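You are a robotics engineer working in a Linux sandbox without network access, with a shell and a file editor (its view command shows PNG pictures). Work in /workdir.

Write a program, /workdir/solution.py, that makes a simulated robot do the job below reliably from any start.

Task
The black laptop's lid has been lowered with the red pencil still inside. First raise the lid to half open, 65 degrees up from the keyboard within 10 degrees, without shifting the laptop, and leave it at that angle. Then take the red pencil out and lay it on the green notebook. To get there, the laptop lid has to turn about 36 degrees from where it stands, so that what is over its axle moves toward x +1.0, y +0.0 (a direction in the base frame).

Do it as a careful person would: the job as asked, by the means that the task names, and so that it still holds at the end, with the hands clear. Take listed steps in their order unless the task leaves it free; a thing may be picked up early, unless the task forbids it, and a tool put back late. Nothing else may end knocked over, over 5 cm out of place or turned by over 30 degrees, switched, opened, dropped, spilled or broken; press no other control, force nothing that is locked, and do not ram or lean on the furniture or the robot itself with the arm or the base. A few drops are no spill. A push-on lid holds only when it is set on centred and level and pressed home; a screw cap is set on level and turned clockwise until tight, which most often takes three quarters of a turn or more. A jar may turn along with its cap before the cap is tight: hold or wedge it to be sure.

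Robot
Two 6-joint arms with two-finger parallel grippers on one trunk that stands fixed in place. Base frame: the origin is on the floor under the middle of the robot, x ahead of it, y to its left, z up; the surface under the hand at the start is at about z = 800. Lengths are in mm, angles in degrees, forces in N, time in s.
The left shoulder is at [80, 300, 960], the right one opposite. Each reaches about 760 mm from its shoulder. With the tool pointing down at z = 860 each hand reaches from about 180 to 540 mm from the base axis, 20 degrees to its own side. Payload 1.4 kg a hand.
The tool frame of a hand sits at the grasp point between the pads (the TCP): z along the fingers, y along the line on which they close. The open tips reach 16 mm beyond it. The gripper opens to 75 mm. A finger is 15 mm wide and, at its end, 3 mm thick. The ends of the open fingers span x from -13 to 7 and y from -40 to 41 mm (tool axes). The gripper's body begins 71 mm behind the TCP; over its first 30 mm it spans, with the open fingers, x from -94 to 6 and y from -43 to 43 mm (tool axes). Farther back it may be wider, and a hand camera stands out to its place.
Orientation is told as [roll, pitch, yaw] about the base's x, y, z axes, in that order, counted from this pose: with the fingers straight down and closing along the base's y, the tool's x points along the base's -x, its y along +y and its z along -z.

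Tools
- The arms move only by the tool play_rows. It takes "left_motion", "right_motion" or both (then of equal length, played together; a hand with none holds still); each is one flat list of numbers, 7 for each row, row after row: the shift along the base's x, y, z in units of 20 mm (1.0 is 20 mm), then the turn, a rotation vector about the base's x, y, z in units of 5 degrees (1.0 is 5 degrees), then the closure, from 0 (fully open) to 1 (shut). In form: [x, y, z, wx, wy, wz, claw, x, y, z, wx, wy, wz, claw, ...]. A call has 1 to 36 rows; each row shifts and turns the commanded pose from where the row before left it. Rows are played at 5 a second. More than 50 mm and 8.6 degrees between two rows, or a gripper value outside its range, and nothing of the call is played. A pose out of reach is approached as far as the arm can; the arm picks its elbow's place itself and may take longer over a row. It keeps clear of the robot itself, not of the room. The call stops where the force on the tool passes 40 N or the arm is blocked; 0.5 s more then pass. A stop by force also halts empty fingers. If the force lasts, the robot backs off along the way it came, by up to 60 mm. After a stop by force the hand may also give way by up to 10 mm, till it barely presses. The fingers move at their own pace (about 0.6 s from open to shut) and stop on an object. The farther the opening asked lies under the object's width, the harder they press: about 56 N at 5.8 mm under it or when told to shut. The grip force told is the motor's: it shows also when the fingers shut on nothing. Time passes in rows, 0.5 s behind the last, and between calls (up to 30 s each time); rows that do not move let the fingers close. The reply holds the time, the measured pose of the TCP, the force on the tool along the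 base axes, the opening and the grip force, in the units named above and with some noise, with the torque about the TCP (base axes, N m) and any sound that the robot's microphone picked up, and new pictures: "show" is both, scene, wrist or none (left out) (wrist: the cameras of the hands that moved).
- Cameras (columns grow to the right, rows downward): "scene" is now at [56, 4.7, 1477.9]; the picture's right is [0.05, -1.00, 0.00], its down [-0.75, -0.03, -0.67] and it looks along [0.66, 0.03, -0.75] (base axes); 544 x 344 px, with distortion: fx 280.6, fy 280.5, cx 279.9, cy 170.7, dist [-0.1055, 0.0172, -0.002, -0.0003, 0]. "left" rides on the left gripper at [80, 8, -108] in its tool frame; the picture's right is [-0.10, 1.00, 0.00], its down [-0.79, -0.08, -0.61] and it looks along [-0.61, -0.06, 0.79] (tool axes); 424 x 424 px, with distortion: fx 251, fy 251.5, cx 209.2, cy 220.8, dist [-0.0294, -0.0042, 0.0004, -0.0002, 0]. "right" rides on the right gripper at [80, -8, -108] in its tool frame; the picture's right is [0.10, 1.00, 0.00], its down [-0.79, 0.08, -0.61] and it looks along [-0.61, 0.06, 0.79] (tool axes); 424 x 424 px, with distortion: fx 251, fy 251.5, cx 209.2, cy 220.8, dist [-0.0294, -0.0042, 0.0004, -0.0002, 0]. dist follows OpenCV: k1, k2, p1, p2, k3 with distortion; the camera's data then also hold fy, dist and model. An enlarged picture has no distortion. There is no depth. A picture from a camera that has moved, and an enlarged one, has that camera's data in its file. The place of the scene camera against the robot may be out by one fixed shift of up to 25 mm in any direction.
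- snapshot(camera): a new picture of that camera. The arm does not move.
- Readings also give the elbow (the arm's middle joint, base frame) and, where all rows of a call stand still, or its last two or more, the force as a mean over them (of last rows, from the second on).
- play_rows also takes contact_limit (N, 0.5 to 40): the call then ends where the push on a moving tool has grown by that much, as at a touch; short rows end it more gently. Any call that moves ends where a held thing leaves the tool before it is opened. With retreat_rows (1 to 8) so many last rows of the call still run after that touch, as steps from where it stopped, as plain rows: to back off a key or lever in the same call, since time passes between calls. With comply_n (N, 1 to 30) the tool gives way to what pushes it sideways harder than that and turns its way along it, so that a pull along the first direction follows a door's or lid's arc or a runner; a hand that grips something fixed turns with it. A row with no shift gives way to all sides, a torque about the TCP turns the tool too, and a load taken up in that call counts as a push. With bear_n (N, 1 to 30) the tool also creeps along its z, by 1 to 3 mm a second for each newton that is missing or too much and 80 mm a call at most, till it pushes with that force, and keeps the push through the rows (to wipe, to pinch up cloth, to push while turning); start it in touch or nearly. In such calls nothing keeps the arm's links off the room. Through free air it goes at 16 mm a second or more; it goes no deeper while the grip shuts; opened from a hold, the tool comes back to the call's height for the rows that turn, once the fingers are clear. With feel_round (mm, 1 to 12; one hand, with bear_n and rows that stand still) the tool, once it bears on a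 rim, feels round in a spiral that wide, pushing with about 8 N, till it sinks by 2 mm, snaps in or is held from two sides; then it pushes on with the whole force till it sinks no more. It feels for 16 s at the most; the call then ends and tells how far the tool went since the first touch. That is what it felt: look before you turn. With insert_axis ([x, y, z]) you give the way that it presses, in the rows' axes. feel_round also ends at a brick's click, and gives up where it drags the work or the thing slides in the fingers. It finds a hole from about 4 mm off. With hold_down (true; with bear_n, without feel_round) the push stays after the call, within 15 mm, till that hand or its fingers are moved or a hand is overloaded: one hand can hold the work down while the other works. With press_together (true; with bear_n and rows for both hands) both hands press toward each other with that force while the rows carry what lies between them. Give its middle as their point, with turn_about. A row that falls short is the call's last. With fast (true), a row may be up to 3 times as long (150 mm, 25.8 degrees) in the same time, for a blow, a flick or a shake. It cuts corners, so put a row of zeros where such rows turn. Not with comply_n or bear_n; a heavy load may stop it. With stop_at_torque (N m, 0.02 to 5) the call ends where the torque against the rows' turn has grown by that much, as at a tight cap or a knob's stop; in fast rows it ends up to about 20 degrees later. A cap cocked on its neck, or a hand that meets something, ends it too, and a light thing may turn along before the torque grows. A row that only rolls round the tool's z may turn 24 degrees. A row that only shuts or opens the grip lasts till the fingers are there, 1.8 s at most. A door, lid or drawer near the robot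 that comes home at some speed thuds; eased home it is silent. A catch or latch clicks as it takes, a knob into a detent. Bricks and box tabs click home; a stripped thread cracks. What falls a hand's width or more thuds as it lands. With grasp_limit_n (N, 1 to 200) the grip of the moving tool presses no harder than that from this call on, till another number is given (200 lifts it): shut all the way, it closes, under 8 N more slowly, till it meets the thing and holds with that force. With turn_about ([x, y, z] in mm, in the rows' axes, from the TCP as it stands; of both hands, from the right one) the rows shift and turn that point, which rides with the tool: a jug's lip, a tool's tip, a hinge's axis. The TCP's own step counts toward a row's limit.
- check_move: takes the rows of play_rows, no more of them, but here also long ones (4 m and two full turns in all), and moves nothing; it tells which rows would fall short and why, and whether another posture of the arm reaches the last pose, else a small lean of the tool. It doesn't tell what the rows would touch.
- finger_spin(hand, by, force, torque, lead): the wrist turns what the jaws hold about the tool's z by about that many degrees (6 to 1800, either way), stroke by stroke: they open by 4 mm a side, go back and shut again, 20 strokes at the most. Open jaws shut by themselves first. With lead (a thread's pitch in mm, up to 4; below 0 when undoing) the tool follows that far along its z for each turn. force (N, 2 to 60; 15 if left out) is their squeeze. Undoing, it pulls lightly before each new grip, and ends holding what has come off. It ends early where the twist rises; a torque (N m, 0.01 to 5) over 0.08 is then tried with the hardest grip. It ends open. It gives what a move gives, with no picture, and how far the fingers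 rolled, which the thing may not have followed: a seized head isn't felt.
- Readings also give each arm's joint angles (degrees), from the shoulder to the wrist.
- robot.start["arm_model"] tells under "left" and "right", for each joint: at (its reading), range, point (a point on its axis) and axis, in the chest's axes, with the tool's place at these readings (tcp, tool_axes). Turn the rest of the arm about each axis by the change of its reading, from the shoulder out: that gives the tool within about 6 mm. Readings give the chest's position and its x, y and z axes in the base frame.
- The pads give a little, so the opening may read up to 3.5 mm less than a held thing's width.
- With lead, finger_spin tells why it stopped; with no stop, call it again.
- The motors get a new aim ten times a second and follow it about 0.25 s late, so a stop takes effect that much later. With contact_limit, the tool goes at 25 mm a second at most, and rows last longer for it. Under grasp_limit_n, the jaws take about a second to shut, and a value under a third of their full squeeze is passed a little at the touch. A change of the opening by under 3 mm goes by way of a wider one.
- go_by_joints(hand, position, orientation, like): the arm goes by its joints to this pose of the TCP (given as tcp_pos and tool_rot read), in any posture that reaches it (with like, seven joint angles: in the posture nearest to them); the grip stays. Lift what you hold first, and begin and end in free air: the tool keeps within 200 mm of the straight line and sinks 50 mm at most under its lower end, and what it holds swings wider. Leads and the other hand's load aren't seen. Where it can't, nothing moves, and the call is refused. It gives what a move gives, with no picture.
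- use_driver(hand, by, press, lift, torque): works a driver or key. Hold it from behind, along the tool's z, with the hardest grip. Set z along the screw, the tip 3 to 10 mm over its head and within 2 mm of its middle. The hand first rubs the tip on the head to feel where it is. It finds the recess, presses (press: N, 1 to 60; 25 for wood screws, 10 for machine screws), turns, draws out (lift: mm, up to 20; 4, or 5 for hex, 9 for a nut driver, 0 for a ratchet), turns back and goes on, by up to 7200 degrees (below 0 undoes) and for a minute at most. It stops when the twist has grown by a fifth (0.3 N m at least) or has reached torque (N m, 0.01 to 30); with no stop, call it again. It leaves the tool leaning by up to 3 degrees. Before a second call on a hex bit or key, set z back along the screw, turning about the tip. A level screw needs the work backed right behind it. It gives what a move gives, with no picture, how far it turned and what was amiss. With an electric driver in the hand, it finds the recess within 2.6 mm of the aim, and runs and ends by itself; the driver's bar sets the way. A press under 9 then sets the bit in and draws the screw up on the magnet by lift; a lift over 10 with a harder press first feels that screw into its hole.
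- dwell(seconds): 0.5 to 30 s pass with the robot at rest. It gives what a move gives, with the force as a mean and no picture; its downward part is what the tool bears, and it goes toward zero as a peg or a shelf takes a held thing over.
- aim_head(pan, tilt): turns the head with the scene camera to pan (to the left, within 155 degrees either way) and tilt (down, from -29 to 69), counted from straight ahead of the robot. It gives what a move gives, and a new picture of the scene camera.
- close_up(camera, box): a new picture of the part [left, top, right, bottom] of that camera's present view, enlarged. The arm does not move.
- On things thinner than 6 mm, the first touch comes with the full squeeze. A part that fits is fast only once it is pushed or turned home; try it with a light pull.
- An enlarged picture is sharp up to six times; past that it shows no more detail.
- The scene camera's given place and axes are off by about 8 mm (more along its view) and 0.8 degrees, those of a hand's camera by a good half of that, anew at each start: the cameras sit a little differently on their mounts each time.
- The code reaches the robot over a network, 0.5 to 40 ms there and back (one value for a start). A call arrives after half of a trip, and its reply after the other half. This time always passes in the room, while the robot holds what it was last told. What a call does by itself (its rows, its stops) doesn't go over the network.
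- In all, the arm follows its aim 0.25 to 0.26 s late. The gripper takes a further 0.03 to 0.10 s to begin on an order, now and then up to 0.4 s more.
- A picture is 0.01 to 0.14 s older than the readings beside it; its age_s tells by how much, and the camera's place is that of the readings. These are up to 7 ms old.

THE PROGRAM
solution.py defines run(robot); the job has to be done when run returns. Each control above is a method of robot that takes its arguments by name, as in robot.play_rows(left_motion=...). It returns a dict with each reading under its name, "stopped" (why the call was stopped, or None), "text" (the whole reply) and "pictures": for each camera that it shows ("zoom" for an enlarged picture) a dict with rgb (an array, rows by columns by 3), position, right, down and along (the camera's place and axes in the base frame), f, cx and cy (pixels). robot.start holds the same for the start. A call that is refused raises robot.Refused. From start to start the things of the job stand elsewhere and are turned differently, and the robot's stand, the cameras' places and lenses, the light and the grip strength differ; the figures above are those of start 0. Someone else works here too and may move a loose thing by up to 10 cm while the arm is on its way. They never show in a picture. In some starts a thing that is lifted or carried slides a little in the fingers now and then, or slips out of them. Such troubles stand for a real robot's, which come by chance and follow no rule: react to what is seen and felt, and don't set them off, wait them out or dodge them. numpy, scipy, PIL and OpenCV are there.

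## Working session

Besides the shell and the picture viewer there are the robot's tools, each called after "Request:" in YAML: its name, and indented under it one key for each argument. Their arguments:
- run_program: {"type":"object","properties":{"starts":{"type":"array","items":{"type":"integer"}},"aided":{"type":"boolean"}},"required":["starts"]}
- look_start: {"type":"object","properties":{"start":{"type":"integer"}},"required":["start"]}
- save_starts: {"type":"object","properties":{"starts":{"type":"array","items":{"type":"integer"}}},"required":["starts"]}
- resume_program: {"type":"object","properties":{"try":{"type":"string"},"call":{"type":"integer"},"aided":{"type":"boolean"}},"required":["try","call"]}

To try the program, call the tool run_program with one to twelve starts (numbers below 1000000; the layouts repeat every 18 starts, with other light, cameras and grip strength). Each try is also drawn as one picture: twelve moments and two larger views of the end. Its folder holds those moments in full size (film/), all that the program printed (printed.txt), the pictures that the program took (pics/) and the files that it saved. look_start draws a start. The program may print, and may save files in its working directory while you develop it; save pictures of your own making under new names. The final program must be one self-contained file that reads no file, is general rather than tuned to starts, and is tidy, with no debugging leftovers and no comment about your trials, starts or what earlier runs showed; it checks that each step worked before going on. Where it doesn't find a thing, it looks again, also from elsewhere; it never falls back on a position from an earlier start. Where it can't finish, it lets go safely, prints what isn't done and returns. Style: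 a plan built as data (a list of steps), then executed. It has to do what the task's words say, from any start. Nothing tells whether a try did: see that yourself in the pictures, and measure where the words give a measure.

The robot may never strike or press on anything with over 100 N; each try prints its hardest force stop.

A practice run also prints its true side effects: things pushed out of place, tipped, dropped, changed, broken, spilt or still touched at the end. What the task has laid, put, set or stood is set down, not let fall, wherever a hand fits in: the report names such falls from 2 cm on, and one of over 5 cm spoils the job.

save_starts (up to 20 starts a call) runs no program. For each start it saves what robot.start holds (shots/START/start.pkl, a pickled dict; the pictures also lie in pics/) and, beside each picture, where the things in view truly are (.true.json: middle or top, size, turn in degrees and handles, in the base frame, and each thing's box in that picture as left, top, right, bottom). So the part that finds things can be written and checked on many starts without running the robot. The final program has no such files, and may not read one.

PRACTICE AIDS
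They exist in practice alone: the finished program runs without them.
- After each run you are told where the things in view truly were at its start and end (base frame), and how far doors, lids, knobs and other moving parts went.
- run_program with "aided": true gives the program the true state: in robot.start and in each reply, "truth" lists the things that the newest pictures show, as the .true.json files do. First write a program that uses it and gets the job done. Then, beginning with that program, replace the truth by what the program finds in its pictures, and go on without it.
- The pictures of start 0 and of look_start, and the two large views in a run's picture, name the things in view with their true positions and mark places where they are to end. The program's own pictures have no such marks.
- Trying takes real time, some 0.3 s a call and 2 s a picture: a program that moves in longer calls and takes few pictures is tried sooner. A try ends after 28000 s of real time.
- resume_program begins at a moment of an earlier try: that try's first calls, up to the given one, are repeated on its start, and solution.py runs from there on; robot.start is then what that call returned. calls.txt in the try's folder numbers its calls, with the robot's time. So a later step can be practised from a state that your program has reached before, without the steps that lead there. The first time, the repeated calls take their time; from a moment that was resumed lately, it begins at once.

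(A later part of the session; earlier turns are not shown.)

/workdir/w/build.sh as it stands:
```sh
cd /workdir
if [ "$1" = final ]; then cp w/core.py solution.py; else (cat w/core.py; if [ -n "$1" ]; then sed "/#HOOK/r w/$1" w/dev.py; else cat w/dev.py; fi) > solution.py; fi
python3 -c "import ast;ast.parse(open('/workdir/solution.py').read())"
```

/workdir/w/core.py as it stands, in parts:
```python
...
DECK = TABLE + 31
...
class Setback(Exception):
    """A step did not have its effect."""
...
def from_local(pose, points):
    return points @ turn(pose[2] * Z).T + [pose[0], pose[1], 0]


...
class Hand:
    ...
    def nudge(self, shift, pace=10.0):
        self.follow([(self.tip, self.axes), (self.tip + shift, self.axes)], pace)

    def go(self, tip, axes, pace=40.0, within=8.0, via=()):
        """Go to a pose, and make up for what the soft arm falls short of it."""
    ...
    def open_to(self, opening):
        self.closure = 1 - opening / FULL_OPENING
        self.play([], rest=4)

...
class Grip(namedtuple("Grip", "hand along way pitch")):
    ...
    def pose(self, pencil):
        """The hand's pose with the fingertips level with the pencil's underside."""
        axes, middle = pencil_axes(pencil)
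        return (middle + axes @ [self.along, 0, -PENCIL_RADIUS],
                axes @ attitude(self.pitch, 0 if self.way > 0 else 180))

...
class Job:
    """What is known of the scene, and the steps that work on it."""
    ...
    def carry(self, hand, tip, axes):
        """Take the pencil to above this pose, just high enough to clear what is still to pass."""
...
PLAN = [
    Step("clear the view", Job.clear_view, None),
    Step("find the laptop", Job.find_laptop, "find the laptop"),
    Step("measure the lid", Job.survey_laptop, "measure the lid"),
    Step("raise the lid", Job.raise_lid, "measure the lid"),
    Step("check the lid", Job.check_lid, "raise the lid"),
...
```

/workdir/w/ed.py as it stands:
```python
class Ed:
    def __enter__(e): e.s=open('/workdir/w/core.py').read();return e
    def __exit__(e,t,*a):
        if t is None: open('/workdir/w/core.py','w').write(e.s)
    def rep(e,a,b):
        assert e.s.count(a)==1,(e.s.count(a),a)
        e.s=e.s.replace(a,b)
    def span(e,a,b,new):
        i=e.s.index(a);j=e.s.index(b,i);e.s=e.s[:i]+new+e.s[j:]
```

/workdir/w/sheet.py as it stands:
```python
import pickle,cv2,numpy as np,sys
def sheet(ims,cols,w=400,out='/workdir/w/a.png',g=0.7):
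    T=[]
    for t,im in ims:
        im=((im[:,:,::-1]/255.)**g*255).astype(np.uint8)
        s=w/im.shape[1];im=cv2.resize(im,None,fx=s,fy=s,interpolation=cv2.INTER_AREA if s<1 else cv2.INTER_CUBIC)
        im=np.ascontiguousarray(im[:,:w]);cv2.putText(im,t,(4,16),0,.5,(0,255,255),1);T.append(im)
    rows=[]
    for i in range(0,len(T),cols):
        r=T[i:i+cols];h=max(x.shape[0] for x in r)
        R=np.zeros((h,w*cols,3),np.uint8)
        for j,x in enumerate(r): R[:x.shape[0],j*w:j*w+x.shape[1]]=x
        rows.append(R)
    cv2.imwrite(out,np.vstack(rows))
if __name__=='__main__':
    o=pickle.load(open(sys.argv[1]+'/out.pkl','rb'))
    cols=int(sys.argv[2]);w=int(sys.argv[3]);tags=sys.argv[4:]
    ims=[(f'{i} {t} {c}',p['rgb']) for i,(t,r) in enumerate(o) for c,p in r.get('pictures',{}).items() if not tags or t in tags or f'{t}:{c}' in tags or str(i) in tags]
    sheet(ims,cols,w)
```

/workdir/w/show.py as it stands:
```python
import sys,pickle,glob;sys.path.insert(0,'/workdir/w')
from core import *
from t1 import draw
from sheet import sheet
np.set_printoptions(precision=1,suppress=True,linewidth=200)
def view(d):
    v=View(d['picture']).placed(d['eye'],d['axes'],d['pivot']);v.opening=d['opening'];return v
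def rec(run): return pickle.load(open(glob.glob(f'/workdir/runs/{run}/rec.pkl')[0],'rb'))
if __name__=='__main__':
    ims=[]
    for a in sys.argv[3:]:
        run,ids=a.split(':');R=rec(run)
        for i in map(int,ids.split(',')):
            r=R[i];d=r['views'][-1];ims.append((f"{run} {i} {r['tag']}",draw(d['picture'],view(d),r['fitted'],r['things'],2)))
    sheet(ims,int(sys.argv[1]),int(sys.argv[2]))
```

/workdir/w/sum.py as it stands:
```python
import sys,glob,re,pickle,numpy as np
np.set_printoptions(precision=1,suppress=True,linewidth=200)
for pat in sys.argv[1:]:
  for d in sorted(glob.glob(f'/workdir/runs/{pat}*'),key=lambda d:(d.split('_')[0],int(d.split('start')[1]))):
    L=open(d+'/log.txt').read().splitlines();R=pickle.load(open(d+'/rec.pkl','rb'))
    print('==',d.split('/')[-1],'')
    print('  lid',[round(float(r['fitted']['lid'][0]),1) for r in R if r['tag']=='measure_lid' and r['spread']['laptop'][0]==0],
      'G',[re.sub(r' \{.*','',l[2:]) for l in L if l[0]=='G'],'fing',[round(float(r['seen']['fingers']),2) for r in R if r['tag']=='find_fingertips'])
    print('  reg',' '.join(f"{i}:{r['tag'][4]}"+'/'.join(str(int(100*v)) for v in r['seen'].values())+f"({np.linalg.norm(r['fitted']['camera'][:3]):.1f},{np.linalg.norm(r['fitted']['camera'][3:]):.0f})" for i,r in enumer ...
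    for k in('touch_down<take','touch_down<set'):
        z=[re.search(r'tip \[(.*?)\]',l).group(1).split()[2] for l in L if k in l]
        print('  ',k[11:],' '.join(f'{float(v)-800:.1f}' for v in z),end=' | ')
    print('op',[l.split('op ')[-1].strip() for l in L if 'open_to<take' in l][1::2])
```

View /workdir/w/a.png

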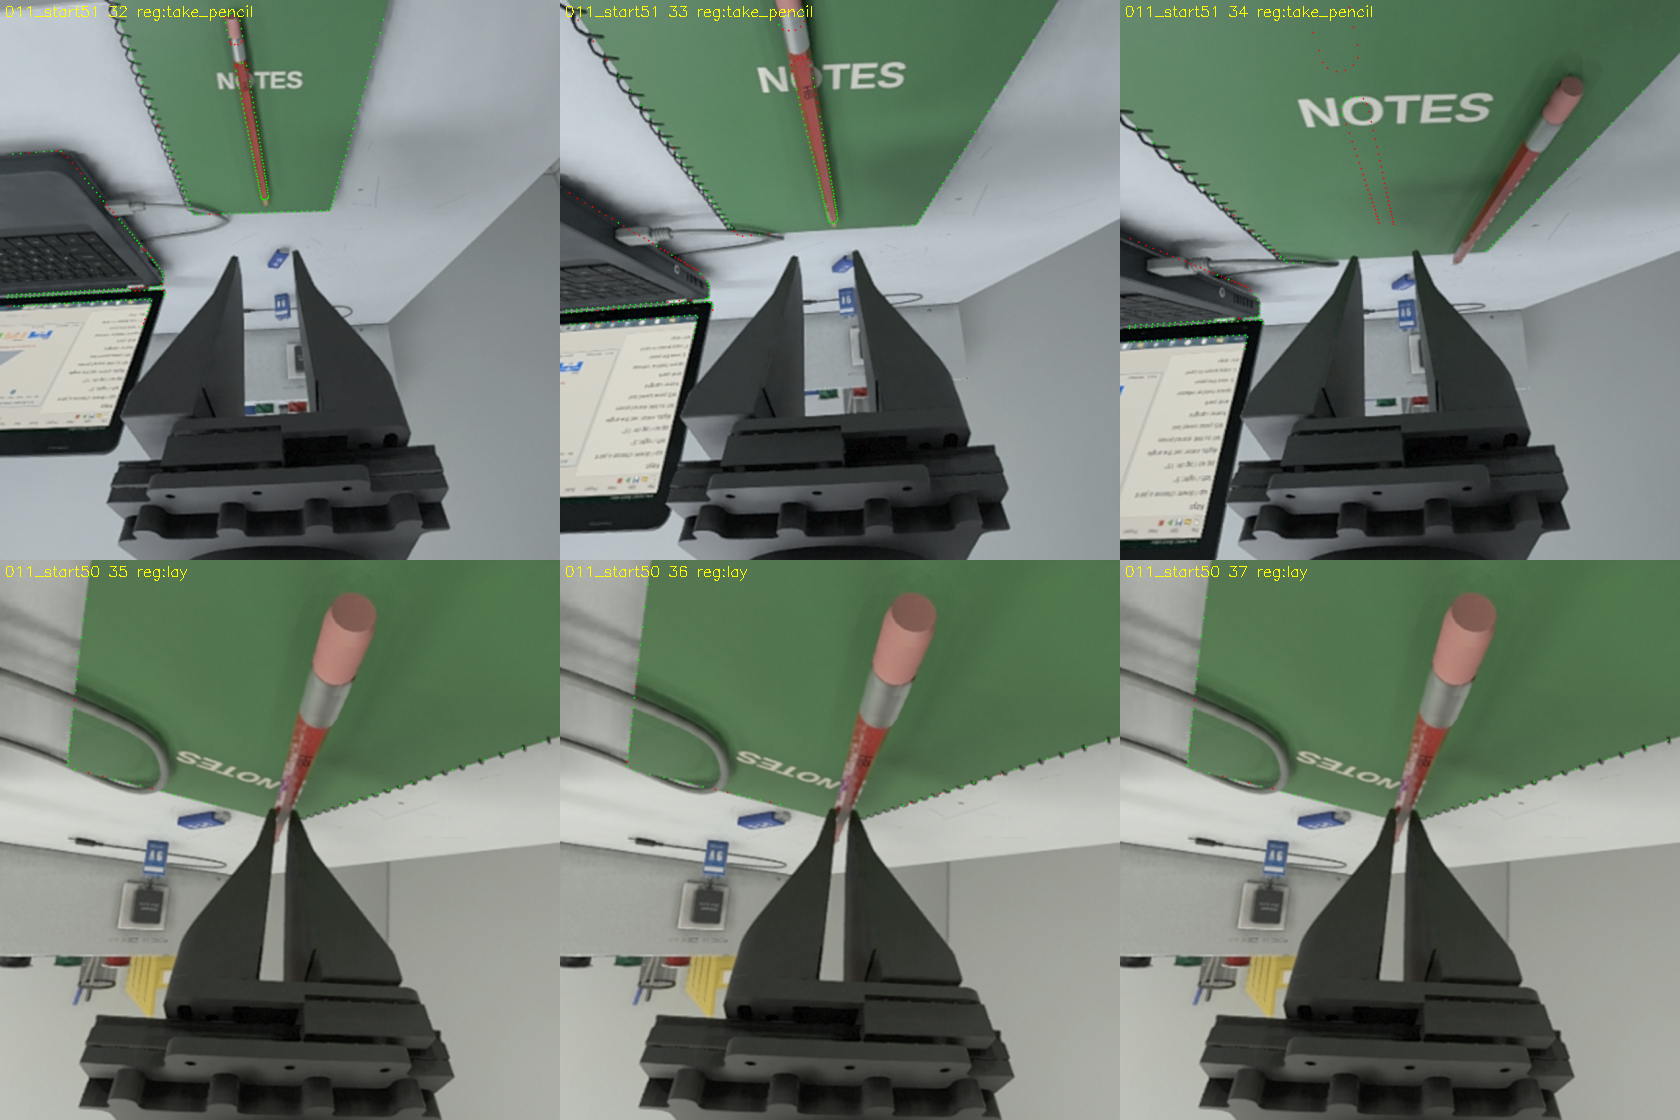

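```bash
cd /workdir; cat > /tmp/e3.py <<'E'
import sys;sys.path.insert(0,'/workdir/w')
from ed import Ed
with Ed() as e:
    e.rep("2.5 * np.clip(height - 1, 0, 5)","2.5 * np.clip(height - 1, 0, 7)")
    e.rep("sunk = height - (self.tip[2] - goal[2])","sunk = max(height - (self.tip[2] - goal[2]), 0)")
    e.rep("        hand.go(tip + 14 * Z, axes, pace=5, within=3)\n","")
    e.rep("hand.go(tip + 14 * Z, axes, pace=6, within=5)","hand.go(tip + 20 * Z, axes, pace=6, within=12)")
    e.rep('''        They bear on it when the hand has stayed `press` mm behind its command.
''','''        They bear on it when the hand has stayed `press` mm behind its command. Higher up it may
        lag by more, as the joints' friction holds it back at first.
''')
E
python3 /tmp/e3.py
cat > w/hook_move.py <<'E'
_rng = np.random.default_rng(int(time.time() * 1000) % 100000)
_take, _lay, _state = Job.take_pencil, Job.lay_pencil, {'t': 0, 'l': 0}
def _shift():
    a = _rng.uniform(0, 2 * np.pi); return _rng.uniform(60, 100) * np.array([np.cos(a), np.sin(a)])
def _take2(self):
    _state['t'] += 1
    if _state['t'] == 1:
        d = _shift(); d[1] = abs(d[1]) if self.scene['notebook'][1] < 200 else d[1]
        self.scene['notebook'] = self.scene['notebook'] + [*d * _rng.uniform(.2, 1), _rng.normal() * 5]; print('TEST notebook belief', self.scene['notebook'])
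    _take(self)
def _lay2(self):
    _state['l'] += 1
    grip = self.grips[-1]; hand = grip.hand
    if _state['l'] == 1:
        L = self.scene['laptop']
        while True:
            p = np.array([-190, 72]) + _shift(); yaw = _rng.normal() * 15
            if -205 < p[0] < -105 and p[1] < 170: break
        x, y, _ = from_local(L, np.array([*p, 0.]))
        tip, axes = grip.pose((x, y, L[2] + yaw, DECK + 4, 0, 1))
        self.carry(hand, tip, axes)
        hand.go(tip + 10 * Z, axes, pace=6, within=5)
        hand.open_to(14); hand.nudge(20 * Z)
        raise Setback(f'TEST put at {p} {yaw:.0f}')
    _lay(self)
PLAN[:] = [s._replace(action={_lay: _lay2, _take: _take2}.get(s.action, s.action)) for s in PLAN]
E
bash w/build.sh hook_move.py
```

```text
(no output)
```

Request:
run_program:
  starts: [53,54,55,56,57,58]

```text
start 53: the program ran to its end; ended at 181 s after 113 calls; force stops 0; side effects: none; picture: runs/012_start53/film.png
truly, at the start (base frame, mm): laptop lid middle [567.0, -160.0, 896.0], turned to 29.0 degrees (shut 0.0, open 130.0); pencil middle [480.0, -88.0, 834.0], turned 0.0 degrees; notebook middle [447.0, 192.0, 806.0], turned -77.0 degrees; touchpad menu button middle [442.0, -184.0, 831.0], slid to -0.0 (shut 0.0, open 1.0); touchpad click button middle [442.0, -136.0, 830.0], slid to -0.0 (shut 0.0, open 1.0); right arrow key middle [530.0, -311.0, 831.0], slid to -0.0 (shut 0.0, open 2.0); down arrow key middle [530.0, -291.0, 831.0], slid to -0.0 (shut 0.0, open 2.0); touchpad middle [479.0, -160.0, 830.0], slid to -0.0 (shut 0.0, open 0.0); left arrow key middle [530.0, -272.0, 831.0], slid to -0.0 (shut 0.0, open 2.0); second control key middle [530.0, -251.0, 831.0], slid to -0.0 (shut 0.0, open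 2.0); menu key middle [530.0, -229.0, 831.0], slid to -0.0 (shut 0.0, open 2.0); second alt key middle [530.0, -209.0, 830.0], slid to -0.0 (shut 0.0, open 2.0); end key middle [550.0, -311.0, 831.0], slid to -0.0 (shut 0.0, open 2.0); up arrow key middle [550.0, -291.0, 831.0], slid to -0.0 (shut 0.0, open 2.0); second shift key middle [550.0, -265.0, 831.0], slid to -0.0 (shut 0.0, open 2.0); slash key middle [550.0, -239.0, 831.0], slid to -0.0 (shut 0.0, open 2.0)
truly, at the end (base frame, mm): laptop lid middle [623.0, -159.0, 943.0], turned to 63.4 degrees (shut 0.0, open 130.0); pencil middle [446.0, 191.0, 817.0], turned 29.0 degrees; notebook middle [447.0, 192.0, 806.0], turned -77.0 degrees; right arrow key middle [530.0, -311.0, 831.0], slid to -0.0 (shut 0.0, open 2.0); down arrow key middle [530.0, -291.0, 831.0], slid to -0.0 (shut 0.0, open 2.0); end key middle [550.0, -311.0, 831.0], slid to -0.0 (shut 0.0, open 2.0); touchpad menu button middle [442.0, -184.0, 831.0], slid to -0.0 (shut 0.0, open 1.0); left arrow key middle [530.0, -272.0, 831.0], slid to -0.0 (shut 0.0, open 2.0); up arrow key middle [550.0, -291.0, 831.0], slid to -0.0 (shut 0.0, open 2.0); second control key middle [530.0, -251.0, 831.0], slid to -0.0 (shut 0.0, open 2.0); page down key middle [569.0, -311.0, 831.0], slid to -0.0 (shut 0.0, open 2.0); second shift key middle [550.0, -265.0, 831.0], slid to -0.0 (shut 0.0, open 2.0); menu key middle [530.0, -229.0, 831.0], slid to -0.0 (shut 0.0, open 2.0); enter key middle [569.0, -280.0, 831.0], slid to -0.0 (shut 0.0, open 2.0); page up key middle [588.0, -311.0, 831.0], slid to -0.0 (shut 0.0, open 2.0); memory card middle [610.0, -394.0, 821.0], turned 0.0 degrees
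truly, parts that move: laptop lid turns from 0 (shut) to 130 (open) degrees: 29 at the start, 29 to 63.7 on the way, 63.4 at the end; touchpad menu button slides from 0 (shut) to 1 (open) mm: -0 at the start, -0 to -0 on the way, -0 at the end; touchpad click button slides from 0 (shut) to 1 (open) mm: -0 at the start, -0 to -0 on the way, -0 at the end; right arrow key slides from 0 (shut) to 2 (open) mm: -0 at the start, -0 to -0 on the way, -0 at the end; down arrow key slides from 0 (shut) to 2 (open) mm: -0 at the start, -0 to -0 on the way, -0 at the end; touchpad slides from 0 (shut) to 0 (open) mm: -0 at the start, -0 to -0 on the way, -0 at the end; left arrow key slides from 0 (shut) to 2 (open) mm: -0 at the start, -0 to -0 on the way, -0 at the end; second control key slides from 0 (shut) to 2 (open) mm: -0 at the start, -0 to -0 on the way, -0 at the end
TEST notebook belief [408.  191.5 -81.5]
Could not lay the pencil on the notebook: TEST put at [-130.4   21. ] -5.
Done: the lid stands at 63 degrees and the pencil lies on the notebook.

start 54: the program ran to its end; ended at 301 s after 188 calls; force stops 0; side effects: none; picture: runs/012_start54/film.png
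truly, at the start (base frame, mm): laptop lid middle [517.0, -110.0, 896.0], turned to 29.0 degrees (shut 0.0, open 130.0); pencil middle [430.0, -38.0, 834.0], turned 0.0 degrees; notebook middle [386.0, 236.0, 806.0], turned 79.0 degrees; right arrow key middle [480.0, -261.0, 831.0], slid to -0.0 (shut 0.0, open 2.0); down arrow key middle [480.0, -241.0, 831.0], slid to -0.0 (shut 0.0, open 2.0); touchpad menu button middle [392.0, -134.0, 831.0], slid to -0.0 (shut 0.0, open 1.0); left arrow key middle [480.0, -222.0, 831.0], slid to -0.0 (shut 0.0, open 2.0); end key middle [500.0, -261.0, 831.0], slid to -0.0 (shut 0.0, open 2.0); second control key middle [480.0, -201.0, 831.0], slid to -0.0 (shut 0.0, open 2.0); up arrow key middle [500.0, -241.0, 831.0], slid to -0.0 (shut 0.0, open 2.0); flat usb plug middle [445.0, 96.0, 818.0], turned 180.0 degrees; second shift key middle [500.0, -215.0, 831.0], slid to -0.0 (shut 0.0, open 2.0); menu key middle [480.0, -179.0, 831.0], slid to -0.0 (shut 0.0, open 2.0); usb stick middle [602.0, 244.0, 804.0], turned -110.0 degrees; page down key middle [519.0, -261.0, 831.0], slid to -0.0 (shut 0.0, open 2.0); enter key middle [519.0, -230.0, 831.0], slid to -0.0 (shut 0.0, open 2.0)
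truly, at the end (base frame, mm): laptop lid middle [574.0, -109.0, 943.0], turned to 63.9 degrees (shut 0.0, open 130.0); pencil middle [384.0, 242.0, 817.0], turned 34.0 degrees; notebook middle [386.0, 236.0, 806.0], turned 79.0 degrees; right arrow key middle [480.0, -261.0, 831.0], slid to -0.0 (shut 0.0, open 2.0); down arrow key middle [480.0, -241.0, 831.0], slid to -0.0 (shut 0.0, open 2.0); end key middle [500.0, -261.0, 831.0], slid to -0.0 (shut 0.0, open 2.0); memory card middle [560.0, -344.0, 821.0], turned 0.0 degrees; up arrow key middle [500.0, -241.0, 831.0], slid to -0.0 (shut 0.0, open 2.0); left arrow key middle [480.0, -222.0, 831.0], slid to -0.0 (shut 0.0, open 2.0); page down key middle [519.0, -261.0, 831.0], slid to -0.0 (shut 0.0, open 2.0); card reader middle [560.0, -325.0, 821.0], turned 0.0 degrees; hex key middle [580.0, -645.0, 802.0], turned -80.0 degrees; page up key middle [538.0, -261.0, 831.0], slid to -0.0 (shut 0.0, open 2.0); second control key middle [480.0, -201.0, 831.0], slid to -0.0 (shut 0.0, open 2.0); second shift key middle [500.0, -215.0, 831.0], slid to -0.0 (shut 0.0, open 2.0); enter key middle [519.0, -230.0, 831.0], slid to -0.0 (shut 0.0, open 2.0)
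truly, parts that move: laptop lid turns from 0 (shut) to 130 (open) degrees: 29 at the start, 29 to 64.1 on the way, 63.9 at the end; right arrow key slides from 0 (shut) to 2 (open) mm: -0 at the start, -0 to -0 on the way, -0 at the end; down arrow key slides from 0 (shut) to 2 (open) mm: -0 at the start, -0 to -0 on the way, -0 at the end; touchpad menu button slides from 0 (shut) to 1 (open) mm: -0 at the start, -0 to -0 on the way, -0 at the end; left arrow key slides from 0 (shut) to 2 (open) mm: -0 at the start, -0 to -0 on the way, -0 at the end; end key slides from 0 (shut) to 2 (open) mm: -0 at the start, -0 to -0 on the way, -0 at the end; second control key slides from 0 (shut) to 2 (open) mm: -0 at the start, -0 to -0 on the way, -0 at the end; up arrow key slides from 0 (shut) to 2 (open) mm: -0 at the start, -0 to -0 on the way, -0 at the end
TEST notebook belief [390.4 224.5  81.2]
Could not lay the pencil on the notebook: TEST put at [-197.3  -16.8] 24.
Could not take the pencil: the pencil is not where it was seen.
Could not take the pencil: the pencil is not where it was seen.
Could not take the pencil: the pencil is not where it was seen.
Could not take the pencil: the pencil is not where it was seen.
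Could not take the pencil: the pencil is not where it was seen.
Done: the lid stands at 64 degrees and the pencil lies on the notebook.

start 55: the program ran to its end; ended at 180 s after 112 calls; force stops 0; side effects: none; picture: runs/012_start55/film.png
truly, at the start (base frame, mm): laptop lid middle [517.0, -110.0, 896.0], turned to 29.0 degrees (shut 0.0, open 130.0); pencil middle [430.0, -38.0, 834.0], turned 0.0 degrees; notebook middle [400.0, 216.0, 806.0], turned 88.0 degrees; right arrow key middle [480.0, -261.0, 831.0], slid to -0.0 (shut 0.0, open 2.0); down arrow key middle [480.0, -241.0, 831.0], slid to -0.0 (shut 0.0, open 2.0); touchpad menu button middle [392.0, -134.0, 831.0], slid to -0.0 (shut 0.0, open 1.0); left arrow key middle [480.0, -222.0, 831.0], slid to -0.0 (shut 0.0, open 2.0); end key middle [500.0, -261.0, 831.0], slid to -0.0 (shut 0.0, open 2.0); second control key middle [480.0, -201.0, 831.0], slid to -0.0 (shut 0.0, open 2.0); up arrow key middle [500.0, -241.0, 831.0], slid to -0.0 (shut 0.0, open 2.0); second shift key middle [500.0, -215.0, 831.0], slid to -0.0 (shut 0.0, open 2.0); menu key middle [480.0, -179.0, 831.0], slid to -0.0 (shut 0.0, open 2.0); page down key middle [519.0, -261.0, 831.0], slid to -0.0 (shut 0.0, open 2.0); flat usb plug middle [445.0, 96.0, 818.0], turned 180.0 degrees; usb stick middle [602.0, 244.0, 804.0], turned -110.0 degrees; second alt key middle [480.0, -159.0, 830.0], slid to -0.0 (shut 0.0, open 2.0)
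truly, at the end (base frame, mm): laptop lid middle [574.0, -109.0, 943.0], turned to 64.2 degrees (shut 0.0, open 130.0); pencil middle [399.0, 221.0, 817.0], turned 28.0 degrees; notebook middle [400.0, 215.0, 806.0], turned 88.0 degrees; right arrow key middle [480.0, -261.0, 831.0], slid to -0.0 (shut 0.0, open 2.0); down arrow key middle [480.0, -241.0, 831.0], slid to -0.0 (shut 0.0, open 2.0); end key middle [500.0, -261.0, 831.0], slid to -0.0 (shut 0.0, open 2.0); memory card middle [560.0, -344.0, 821.0], turned 0.0 degrees; left arrow key middle [480.0, -222.0, 831.0], slid to -0.0 (shut 0.0, open 2.0); up arrow key middle [500.0, -241.0, 831.0], slid to -0.0 (shut 0.0, open 2.0); page down key middle [519.0, -261.0, 831.0], slid to -0.0 (shut 0.0, open 2.0); card reader middle [560.0, -325.0, 821.0], turned 0.0 degrees; second control key middle [480.0, -201.0, 831.0], slid to -0.0 (shut 0.0, open 2.0); page up key middle [538.0, -261.0, 831.0], slid to -0.0 (shut 0.0, open 2.0); second shift key middle [500.0, -215.0, 831.0], slid to -0.0 (shut 0.0, open 2.0); enter key middle [519.0, -230.0, 831.0], slid to -0.0 (shut 0.0, open 2.0); touchpad menu button middle [392.0, -134.0, 831.0], slid to -0.0 (shut 0.0, open 1.0)
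truly, parts that move: laptop lid turns from 0 (shut) to 130 (open) degrees: 29 at the start, 29 to 64.4 on the way, 64.2 at the end; right arrow key slides from 0 (shut) to 2 (open) mm: -0 at the start, -0 to -0 on the way, -0 at the end; down arrow key slides from 0 (shut) to 2 (open) mm: -0 at the start, -0 to -0 on the way, -0 at the end; touchpad menu button slides from 0 (shut) to 1 (open) mm: -0 at the start, -0 to -0 on the way, -0 at the end; left arrow key slides from 0 (shut) to 2 (open) mm: -0 at the start, -0 to -0 on the way, -0 at the end; end key slides from 0 (shut) to 2 (open) mm: -0 at the start, -0 to -0 on the way, -0 at the end; second control key slides from 0 (shut) to 2 (open) mm: -0 at the start, -0 to -0 on the way, -0 at the end; up arrow key slides from 0 (shut) to 2 (open) mm: -0 at the start, -0 to -0 on the way, -0 at the end
TEST notebook belief [380.4 242.8  84.5]
Could not lay the pencil on the notebook: TEST put at [-154.6    7.8] 4.
Done: the lid stands at 64 degrees and the pencil lies on the notebook.

start 56: the program ran to its end; ended at 179 s after 119 calls; force stops 0; side effects: none; picture: runs/012_start56/film.png
truly, at the start (base frame, mm): laptop lid middle [567.0, -160.0, 897.0], turned to 29.2 degrees (shut 0.0, open 130.0); pencil middle [479.0, -88.0, 834.0], turned 0.0 degrees; notebook middle [477.0, 209.0, 806.0], turned 85.0 degrees; touchpad menu button middle [442.0, -184.0, 831.0], slid to -0.0 (shut 0.0, open 1.0); touchpad click button middle [442.0, -136.0, 830.0], slid to -0.0 (shut 0.0, open 1.0); touchpad middle [479.0, -160.0, 830.0], slid to -0.0 (shut 0.0, open 0.0); down arrow key middle [530.0, -291.0, 831.0], slid to -0.0 (shut 0.0, open 2.0); right arrow key middle [530.0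, -311.0, 831.0], slid to -0.0 (shut 0.0, open 2.0); left arrow key middle [530.0, -272.0, 831.0], slid to -0.0 (shut 0.0, open 2.0); second control key middle [530.0, -251.0, 831.0], slid to -0.0 (shut 0.0, open 2.0); menu key middle [530.0, -229.0, 831.0], slid to -0.0 (shut 0.0, open 2.0); second alt key middle [530.0, -209.0, 830.0], slid to -0.0 (shut 0.0, open 2.0); up arrow key middle [550.0, -291.0, 831.0], slid to -0.0 (shut 0.0, open 2.0); end key middle [550.0, -311.0, 831.0], slid to -0.0 (shut 0.0, open 2.0); second shift key middle [550.0, -265.0, 831.0], slid to -0.0 (shut 0.0, open 2.0); slash key middle [550.0, -239.0, 831.0], slid to -0.0 (shut 0.0, open 2.0)
truly, at the end (base frame, mm): laptop lid middle [624.0, -159.0, 943.0], turned to 63.9 degrees (shut 0.0, open 130.0); pencil middle [531.0, -127.0, 836.0], turned -4.0 degrees; notebook middle [477.0, 209.0, 806.0], turned 85.0 degrees; right arrow key middle [530.0, -311.0, 831.0], slid to -0.0 (shut 0.0, open 2.0); down arrow key middle [530.0, -291.0, 831.0], slid to -0.0 (shut 0.0, open 2.0); touchpad menu button middle [442.0, -184.0, 831.0], slid to -0.0 (shut 0.0, open 1.0); end key middle [550.0, -311.0, 831.0], slid to -0.0 (shut 0.0, open 2.0); left arrow key middle [530.0, -272.0, 831.0], slid to -0.0 (shut 0.0, open 2.0); up arrow key middle [550.0, -291.0, 831.0], slid to -0.0 (shut 0.0, open 2.0); second control key middle [530.0, -251.0, 831.0], slid to -0.0 (shut 0.0, open 2.0); page down key middle [569.0, -311.0, 831.0], slid to -0.0 (shut 0.0, open 2.0); second shift key middle [550.0, -265.0, 831.0], slid to -0.0 (shut 0.0, open 2.0); menu key middle [530.0, -229.0, 831.0], slid to -0.0 (shut 0.0, open 2.0); enter key middle [569.0, -280.0, 831.0], slid to -0.0 (shut 0.0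, open 2.0); touchpad click button middle [442.0, -136.0, 830.0], slid to -0.0 (shut 0.0, open 1.0); slash key middle [550.0, -239.0, 831.0], slid to -0.0 (shut 0.0, open 2.0)
truly, parts that move: laptop lid turns from 0 (shut) to 130 (open) degrees: 29.2 at the start, 29.2 to 64.1 on the way, 63.9 at the end; touchpad menu button slides from 0 (shut) to 1 (open) mm: -0 at the start, -0 to -0 on the way, -0 at the end; touchpad click button slides from 0 (shut) to 1 (open) mm: -0 at the start, -0 to -0 on the way, -0 at the end; touchpad slides from 0 (shut) to 0 (open) mm: -0 at the start, -0 to -0 on the way, -0 at the end; down arrow key slides from 0 (shut) to 2 (open) mm: -0 at the start, -0 to -0 on the way, -0 at the end; right arrow key slides from 0 (shut) to 2 (open) mm: -0 at the start, -0 to -0 on the way, -0 at the end; left arrow key slides from 0 (shut) to 2 (open) mm: -0 at the start, -0 to -0 on the way, -0 at the end; second control key slides from 0 (shut) to 2 (open) mm: -0 at the start, -0 to -0 on the way, -0 at the end
TEST notebook belief [514.7 163.3  85.8]
Could not lay the pencil on the notebook: the left hand ends 31 mm from its aim.
Could not take the pencil: no hand can take the pencil and reach the notebook with it.
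Could not take the pencil: no hand can take the pencil and reach the notebook with it.
Could not take the pencil: no hand can take the pencil and reach the notebook with it.
Could not take the pencil: no hand can take the pencil and reach the notebook with it.
Could not take the pencil: no hand can take the pencil and reach the notebook with it.
Could not take the pencil: no hand can take the pencil and reach the notebook with it.
Could not take the pencil: no hand can take the pencil and reach the notebook with it.
Could not take the pencil: no hand can take the pencil and reach the notebook with it.
Not done: take the pencil; lay the pencil on the notebook; check the pencil; check the laptop.

start 57: the program ran to its end; ended at 187 s after 116 calls; force stops 0; side effects: none; picture: runs/012_start57/film.png
truly, at the start (base frame, mm): laptop lid middle [567.0, -160.0, 896.0], turned to 29.0 degrees (shut 0.0, open 130.0); pencil middle [480.0, -88.0, 834.0], turned 0.0 degrees; notebook middle [431.0, 207.0, 806.0], turned 155.0 degrees; touchpad menu button middle [442.0, -184.0, 831.0], slid to -0.0 (shut 0.0, open 1.0); touchpad click button middle [442.0, -136.0, 830.0], slid to -0.0 (shut 0.0, open 1.0); right arrow key middle [530.0, -311.0, 831.0], slid to -0.0 (shut 0.0, open 2.0); down arrow key middle [530.0, -291.0, 831.0], slid to -0.0 (shut 0.0, open 2.0); touchpad middle [479.0, -160.0, 830.0], slid to -0.0 (shut 0.0, open 0.0); left arrow key middle [530.0, -272.0, 831.0], slid to -0.0 (shut 0.0, open 2.0); second control key middle [530.0, -251.0, 831.0], slid to -0.0 (shut 0.0, open 2.0); menu key middle [530.0, -229.0, 831.0], slid to -0.0 (shut 0.0, open 2.0); second alt key middle [530.0, -209.0, 830.0], slid to -0.0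 (shut 0.0, open 2.0); end key middle [550.0, -311.0, 831.0], slid to -0.0 (shut 0.0, open 2.0); up arrow key middle [550.0, -291.0, 831.0], slid to -0.0 (shut 0.0, open 2.0); second shift key middle [550.0, -265.0, 831.0], slid to -0.0 (shut 0.0, open 2.0); slash key middle [550.0, -239.0, 831.0], slid to -0.0 (shut 0.0, open 2.0)
truly, at the end (base frame, mm): laptop lid middle [625.0, -159.0, 944.0], turned to 64.4 degrees (shut 0.0, open 130.0); pencil middle [422.0, 206.0, 817.0], turned 64.0 degrees; notebook middle [431.0, 207.0, 806.0], turned 155.0 degrees; right arrow key middle [530.0, -311.0, 831.0], slid to -0.0 (shut 0.0, open 2.0); down arrow key middle [530.0, -291.0, 831.0], slid to -0.0 (shut 0.0, open 2.0); end key middle [550.0, -311.0, 831.0], slid to -0.0 (shut 0.0, open 2.0); left arrow key middle [530.0, -272.0, 831.0], slid to -0.0 (shut 0.0, open 2.0); touchpad menu button middle [442.0, -184.0, 831.0], slid to -0.0 (shut 0.0, open 1.0); up arrow key middle [550.0, -291.0, 831.0], slid to -0.0 (shut 0.0, open 2.0); page down key middle [569.0, -311.0, 831.0], slid to -0.0 (shut 0.0, open 2.0); second control key middle [530.0, -251.0, 831.0], slid to -0.0 (shut 0.0, open 2.0); second shift key middle [550.0, -265.0, 831.0], slid to -0.0 (shut 0.0, open 2.0); memory card middle [610.0, -394.0, 821.0], turned 0.0 degrees; menu key middle [530.0, -229.0, 831.0], slid to -0.0 (shut 0.0, open 2.0); enter key middle [569.0, -280.0, 831.0], slid to -0.0 (shut 0.0, open 2.0); page up key middle [588.0, -311.0, 831.0], slid to -0.0 (shut 0.0, open 2.0)
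truly, parts that move: laptop lid turns from 0 (shut) to 130 (open) degrees: 29 at the start, 29 to 64.6 on the way, 64.4 at the end; touchpad menu button slides from 0 (shut) to 1 (open) mm: -0 at the start, -0 to -0 on the way, -0 at the end; touchpad click button slides from 0 (shut) to 1 (open) mm: -0 at the start, -0 to -0 on the way, -0 at the end; right arrow key slides from 0 (shut) to 2 (open) mm: -0 at the start, -0 to -0 on the way, -0 at the end; down arrow key slides from 0 (shut) to 2 (open) mm: -0 at the start, -0 to -0 on the way, -0 at the end; touchpad slides from 0 (shut) to 0 (open) mm: -0 at the start, -0 to -0 on the way, -0 at the end; left arrow key slides from 0 (shut) to 2 (open) mm: -0 at the start, -0 to -0 on the way, -0 at the end; second control key slides from 0 (shut) to 2 (open) mm: -0 at the start, -0 to -0 on the way, -0 at the end
TEST notebook belief [423.4 181.3 -27.1]
Could not lay the pencil on the notebook: TEST put at [-129.6   52.5] -1.
Done: the lid stands at 64 degrees and the pencil lies on the notebook.

start 58: the program ran to its end; ended at 182 s after 112 calls; force stops 0; side effects: none; picture: runs/012_start58/film.png
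truly, at the start (base frame, mm): laptop lid middle [567.0, -160.0, 897.0], turned to 29.2 degrees (shut 0.0, open 130.0); pencil middle [479.0, -88.0, 834.0], turned 0.0 degrees; notebook middle [422.0, 179.0, 806.0], turned 85.0 degrees; touchpad menu button middle [442.0, -184.0, 831.0], slid to -0.0 (shut 0.0, open 1.0); touchpad click button middle [442.0, -136.0, 830.0], slid to -0.0 (shut 0.0, open 1.0); touchpad middle [479.0, -160.0, 830.0], slid to -0.0 (shut 0.0, open 0.0); down arrow key middle [530.0, -291.0, 831.0], slid to -0.0 (shut 0.0, open 2.0); right arrow key middle [530.0, -311.0, 831.0], slid to -0.0 (shut 0.0, open 2.0); left arrow key middle [530.0, -272.0, 831.0], slid to -0.0 (shut 0.0, open 2.0); second control key middle [530.0, -251.0, 831.0], slid to -0.0 (shut 0.0, open 2.0); menu key middle [530.0, -229.0, 831.0], slid to -0.0 (shut 0.0, open 2.0); second alt key middle [530.0, -209.0, 830.0], slid to -0.0 (shut 0.0, open 2.0); up arrow key middle [550.0, -291.0, 831.0], slid to -0.0 (shut 0.0, open 2.0); end key middle [550.0, -311.0, 831.0], slid to -0.0 (shut 0.0, open 2.0); second shift key middle [550.0, -265.0, 831.0], slid to -0.0 (shut 0.0, open 2.0); slash key middle [550.0, -239.0, 831.0], slid to -0.0 (shut 0.0, open 2.0)
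truly, at the end (base frame, mm): laptop lid middle [624.0, -159.0, 943.0], turned to 64.2 degrees (shut 0.0, open 130.0); pencil middle [418.0, 182.0, 817.0], turned 25.0 degrees; notebook middle [422.0, 179.0, 806.0], turned 85.0 degrees; right arrow key middle [530.0, -311.0, 831.0], slid to -0.0 (shut 0.0, open 2.0); down arrow key middle [530.0, -291.0, 831.0], slid to -0.0 (shut 0.0, open 2.0); touchpad menu button middle [442.0, -184.0, 831.0], slid to -0.0 (shut 0.0, open 1.0); end key middle [550.0, -311.0, 831.0], slid to -0.0 (shut 0.0, open 2.0); left arrow key middle [530.0, -272.0, 831.0], slid to -0.0 (shut 0.0, open 2.0); up arrow key middle [550.0, -291.0, 831.0], slid to -0.0 (shut 0.0, open 2.0); second control key middle [530.0, -251.0, 831.0], slid to -0.0 (shut 0.0, open 2.0); page down key middle [569.0, -311.0, 831.0], slid to -0.0 (shut 0.0, open 2.0); second shift key middle [550.0, -265.0, 831.0], slid to -0.0 (shut 0.0, open 2.0); menu key middle [530.0, -229.0, 831.0], slid to -0.0 (shut 0.0, open 2.0); enter key middle [569.0, -280.0, 831.0], slid to -0.0 (shut 0.0, open 2.0); touchpad click button middle [442.0, -136.0, 830.0], slid to -0.0 (shut 0.0, open 1.0); touchpad middle [479.0, -160.0, 830.0], slid to -0.0 (shut 0.0, open 0.0)
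truly, parts that move: laptop lid turns from 0 (shut) to 130 (open) degrees: 29.2 at the start, 29.2 to 64.3 on the way, 64.2 at the end; touchpad menu button slides from 0 (shut) to 1 (open) mm: -0 at the start, -0 to -0 on the way, -0 at the end; touchpad click button slides from 0 (shut) to 1 (open) mm: -0 at the start, -0 to -0 on the way, -0 at the end; touchpad slides from 0 (shut) to 0 (open) mm: -0 at the start, -0 to -0 on the way, -0 at the end; down arrow key slides from 0 (shut) to 2 (open) mm: -0 at the start, -0 to -0 on the way, -0 at the end; right arrow key slides from 0 (shut) to 2 (open) mm: -0 at the start, -0 to -0 on the way, -0 at the end; left arrow key slides from 0 (shut) to 2 (open) mm: -0 at the start, -0 to -0 on the way, -0 at the end; second control key slides from 0 (shut) to 2 (open) mm: -0 at the start, -0 to -0 on the way, -0 at the end
TEST notebook belief [450.7 199.7  85.8]
Could not lay the pencil on the notebook: TEST put at [-116.9   29.3] 2.
Done: the lid stands at 64 degrees and the pencil lies on the notebook.
```

```bash
cd /workdir; python3 w/sum.py 012; grep -h "^G" runs/012_start5[46]/log.txt | sed 's/array//g' | cut -c1-230
```

```text
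== 012_start53 
  lid [46.8, 59.6, 63.6] G ['right (-8, 1, 42)', 'right (10, 1, 42)'] fing [1.0, 0.9, 1.0, 0.94]
  reg 9:r90/98(3.2,17) 10:r87/81(3.2,4) 20:t91/66/88/96/0(2.9,6) 21:t85/66/86/96/0(0.8,3) 22:t72/27/77/97/0(0.1,1) 26:t83/33/87/94/0(1.0,2) 27:t83/0/82/92/0(0.8,4) 28:t73/53/82/94/0(0.1,1) 29:l87/0/0(0.9,4) 30:l87/0/0(0.8,5) 31:l93/0/0(1.0,4)
   take 49.1 44.2 40.6 37.8 36.6 34.3 34.2 34.0 33.8 33.6 50.4 44.9 42.3 40.4 38.1 37.0 |    set 24.8 25.8 26.5 24.0 19.4 18.8 18.1 17.2 | op ['6.1', '4.3']
== 012_start54 
  lid [49.8, 61.8, 64.0] G ['left (-8, 1, 42)', 'right (-68, 1, 42)', 'right (-68, 1, 42)', 'right (-68, 1, 42)', 'right (-68, 1, 42)', 'right (-68, 1, 42)', 'right (-8, 1, 42)'] fing [1.0, 0.94, 0.96, 0.94]
  reg 9:r88/95(4.2,29) 10:r89/71(2.9,8) 20:t88/61/89/89/0(5.4,14) 21:t82/61/74/84/0(0.7,2) 22:t62/22/77/92/0(0.0,1) 26:t81/72/73/82/55(2.6,7) 27:t90/55/72/97/63(0.7,3) 28:t33/50/89/91/19(1.2,8) 32:t79/61/73/88/42(0.7,3) 33:t84/72/79/97/63(0.9,4) 34:t6/44/85/94/22(1.4,9) 38:t94/55/78/89/45(1.0,4) 39:t86/72/79/97/61(1.0,3) 40:t6/22/82/90/18(1.4,8) 44:t90/72/73/85/58(0.9,3) 45:t88/61/76/94/65(1.0,4) 46:t13/72/91/94/13(1.4,9) 50:t81/61/79/87/57(1.0,4) 51:t89/77/73/98/66(0.9,3) 52:t33/38/87/91/16(1.3,8) 56:t82/55/83/95/55(0.6,3) 57:t79/60/67/81/68(0.7,3) 58:t65/50/70/92/72(0.2,2) 59:l90/0/0(0.6,8) 60:l0/0/0(0.0,0) 61:l85/0/0(1.4,7)
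   take 47.9 44.1 38.3 37.2 35.9 35.4 35.2 35.1 34.9 48.6 44.1 41.3 40.2 37.8 35.7 |    set 22.2 21.8 22.2 21.1 21.2 19.4 18.7 16.8 16.7 16.0 | op ['6.0', '24.0', '24.0', '24.0']
== 012_start55 
  lid [49.4, 61.5, 64.2] G ['left (-8, 1, 42)', 'right (-8, 1, 42)'] fing [0.89, 0.83, 0.9, 0.9]
  reg 9:r87/90(3.3,24) 10:r87/82(2.2,10) 20:t88/50/71/71/32(5.7,16) 21:t73/50/78/73/0(1.2,2) 22:t80/38/70/78/0(0.1,1) 26:t61/44/84/80/45(1.9,9) 27:t83/66/74/84/0(0.7,1) 28:t78/77/72/90/0(0.1,0) 29:l84/0/0(0.9,7) 30:l0/0/0(0.0,0) 31:l5/0/0(0.5,2)
   take 48.6 45.8 45.6 41.6 38.2 36.4 35.6 35.4 35.3 35.1 49.4 47.1 43.4 40.4 38.3 36.1 |    set 24.4 24.2 23.5 19.5 18.6 17.2 16.9 16.8 | op ['5.9', '5.9']
== 012_start56 
  lid [46.8, 59.4, 63.8] G ['left (-8, 1, 42)'] fing [0.96, 0.96, 0.9, 0.91]
  reg 9:r88/90(4.3,24) 10:r85/68(2.4,16) 20:t93/50/85/86/1(2.0,14) 21:t79/55/89/91/6(0.4,2) 22:t83/33/76/97/4(0.1,1)
   take 51.9 47.9 41.5 38.0 37.5 36.9 35.2 34.4 34.3 34.1 34.0 |    set 55.7 58.5 44.5 45.3 38.6 38.7 38.6 37.6 37.1 37.3 44.0 | op ['5.9']
== 012_start57 
  lid [47.8, 60.6, 64.4] G ['right (-8, 1, 42)', 'right (10, 1, 42)'] fing [0.96, 0.97, 0.95, 0.9]
  reg 9:r85/92(1.9,14) 10:r90/74(1.6,4) 20:t91/55/87/93/0(1.9,1) 21:t84/50/72/86/0(0.9,2) 22:t77/61/74/86/0(0.2,1) 26:t71/66/81/80/0(0.3,3) 27:t82/80/83/88/0(0.8,3) 28:t78/60/78/87/0(0.1,1) 29:l84/0/0(1.0,6) 30:l94/0/0(1.2,5) 31:l94/0/0(1.1,5)
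   take 50.1 45.2 41.9 39.0 37.2 34.8 34.9 34.6 34.4 34.6 52.3 48.7 43.4 41.0 38.8 37.5 35.7 |    set 24.9 25.8 25.6 18.4 18.1 17.4 17.3 17.4 | op ['5.9', '6.1']
== 012_start58 
  lid [46.8, 60.3, 64.1] G ['right (-8, 1, 42)', 'right (10, 1, 42)'] fing [0.9, 0.93, 0.94, 0.93]
  reg 9:r92/97(1.8,13) 10:r87/86(0.4,10) 20:t94/55/84/94/0(0.7,12) 21:t79/53/74/98/0(0.7,1) 22:t77/27/82/100/0(0.2,1) 26:t87/33/92/92/0(0.6,1) 27:t94/0/83/94/0(0.2,3) 28:t78/26/97/92/0(0.1,1) 29:l85/0/0(1.9,5) 30:l92/0/0(6.6,18) 31:l97/0/0(1.8,4)
   take 48.3 44.3 42.3 38.9 37.0 36.0 48.4 48.7 44.2 41.6 40.2 39.0 36.0 |    set 30.0 31.0 26.8 23.4 23.6 20.8 19.3 17.1 17.1 16.6 | op ['6.2', '5.6']
G left (-8, 1, 42) {'laptop': ([619.8, -90. ,  -0.4]), 'lid': ([63.9]), 'notebook': ([390.4, 224.5,  81.2]), 'pencil': ([430.7, -16.8,  -0.8, 835. ,   0. ,   0.8])}
G right (-68, 1, 42) {'laptop': ([619.8, -90. ,  -0.4]), 'lid': ([63.9]), 'notebook': ([389.3, 262.5,  78.6]), 'pencil': ([417.2, -95.4,  20.7, 835. ,   0. ,   0.8])}
G right (-68, 1, 42) {'laptop': ([619.8, -90. ,  -0.4]), 'lid': ([63.9]), 'notebook': ([389.3, 262.5,  78.6]), 'pencil': ([417.2, -95.5,  20.7, 835. ,   0. ,   0.8])}
G right (-68, 1, 42) {'laptop': ([619.8, -90. ,  -0.4]), 'lid': ([63.9]), 'notebook': ([389.3, 262.5,  78.6]), 'pencil': ([417.1, -95.5,  20.7, 835. ,   0. ,   0.8])}
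G right (-68, 1, 42) {'laptop': ([619.8, -90. ,  -0.4]), 'lid': ([63.9]), 'notebook': ([389.4, 262.5,  78.6]), 'pencil': ([417.2, -95.4,  20.7, 835. ,   0. ,   0.8])}
G right (-68, 1, 42) {'laptop': ([619.8, -90. ,  -0.4]), 'lid': ([63.9]), 'notebook': ([389.4, 262.5,  78.6]), 'pencil': ([417.1, -95.5,  20.8, 835. ,   0. ,   0.8])}
G right (-8, 1, 42) {'laptop': ([619.8, -90. ,  -0.4]), 'lid': ([63.9]), 'notebook': ([389.4, 262.6,  78.6]), 'pencil': ([417.2, -95.4,  20.7, 835. ,   0. ,   0.8])}
G left (-8, 1, 42) {'laptop': ([ 650.9, -167.5,   -0.5]), 'lid': ([63.9]), 'notebook': ([514.7, 163.3,  85.8]), 'pencil': ([462.9, -93.7,  -1.1, 835. ,   0. ,   0.8])}
```

```bash
cd /workdir; python3 w/show.py 3 560 012_start54:27,28,34; sed -n '/^M 27/,/^M 28/p' runs/012_start54/log.txt | cut -c1-240
```

```text
M 27 reg:take_pencil {'pencil': 0.9, 'eraser': 0.56, 'laptop': 0.72, 'lid': 0.97, 'notebook': 0.63} camera [-0.5  0.4 -0.2  0.1  1.3  2.7] pencil [418.5 -94.1  20.3 835.9  -1.    1.1] 0.3
P r go<take_pencil<_take2 123.7 cmd [ 19.    5.3 -38.5] got [ 19.2   4.  -37.4] tip [ 355.  -119.   856.2] rpy [ -0.7 -41.2  20.4] F [-1.2  0.8  1.4] op 24.0 
P r look<take_pencil<_take2 124.6 cmd [0. 0. 0.] got [ 0.  -0.1 -0.1] tip [ 355.  -119.1  856.1] rpy [ -0.7 -41.2  20.4] F [-1.2  1.3  1.6] op 24.0 
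M 28 reg:take_pencil {'pencil': 0.33, 'eraser': 0.5, 'laptop': 0.9, 'lid': 0.91, 'notebook': 0.19} camera [ 0.1 -1.1  0.4 -7.2 -0.7 -4.3] pencil [417.2 -93.3  19.6 833.4   2.5   1.1] 0.3
```

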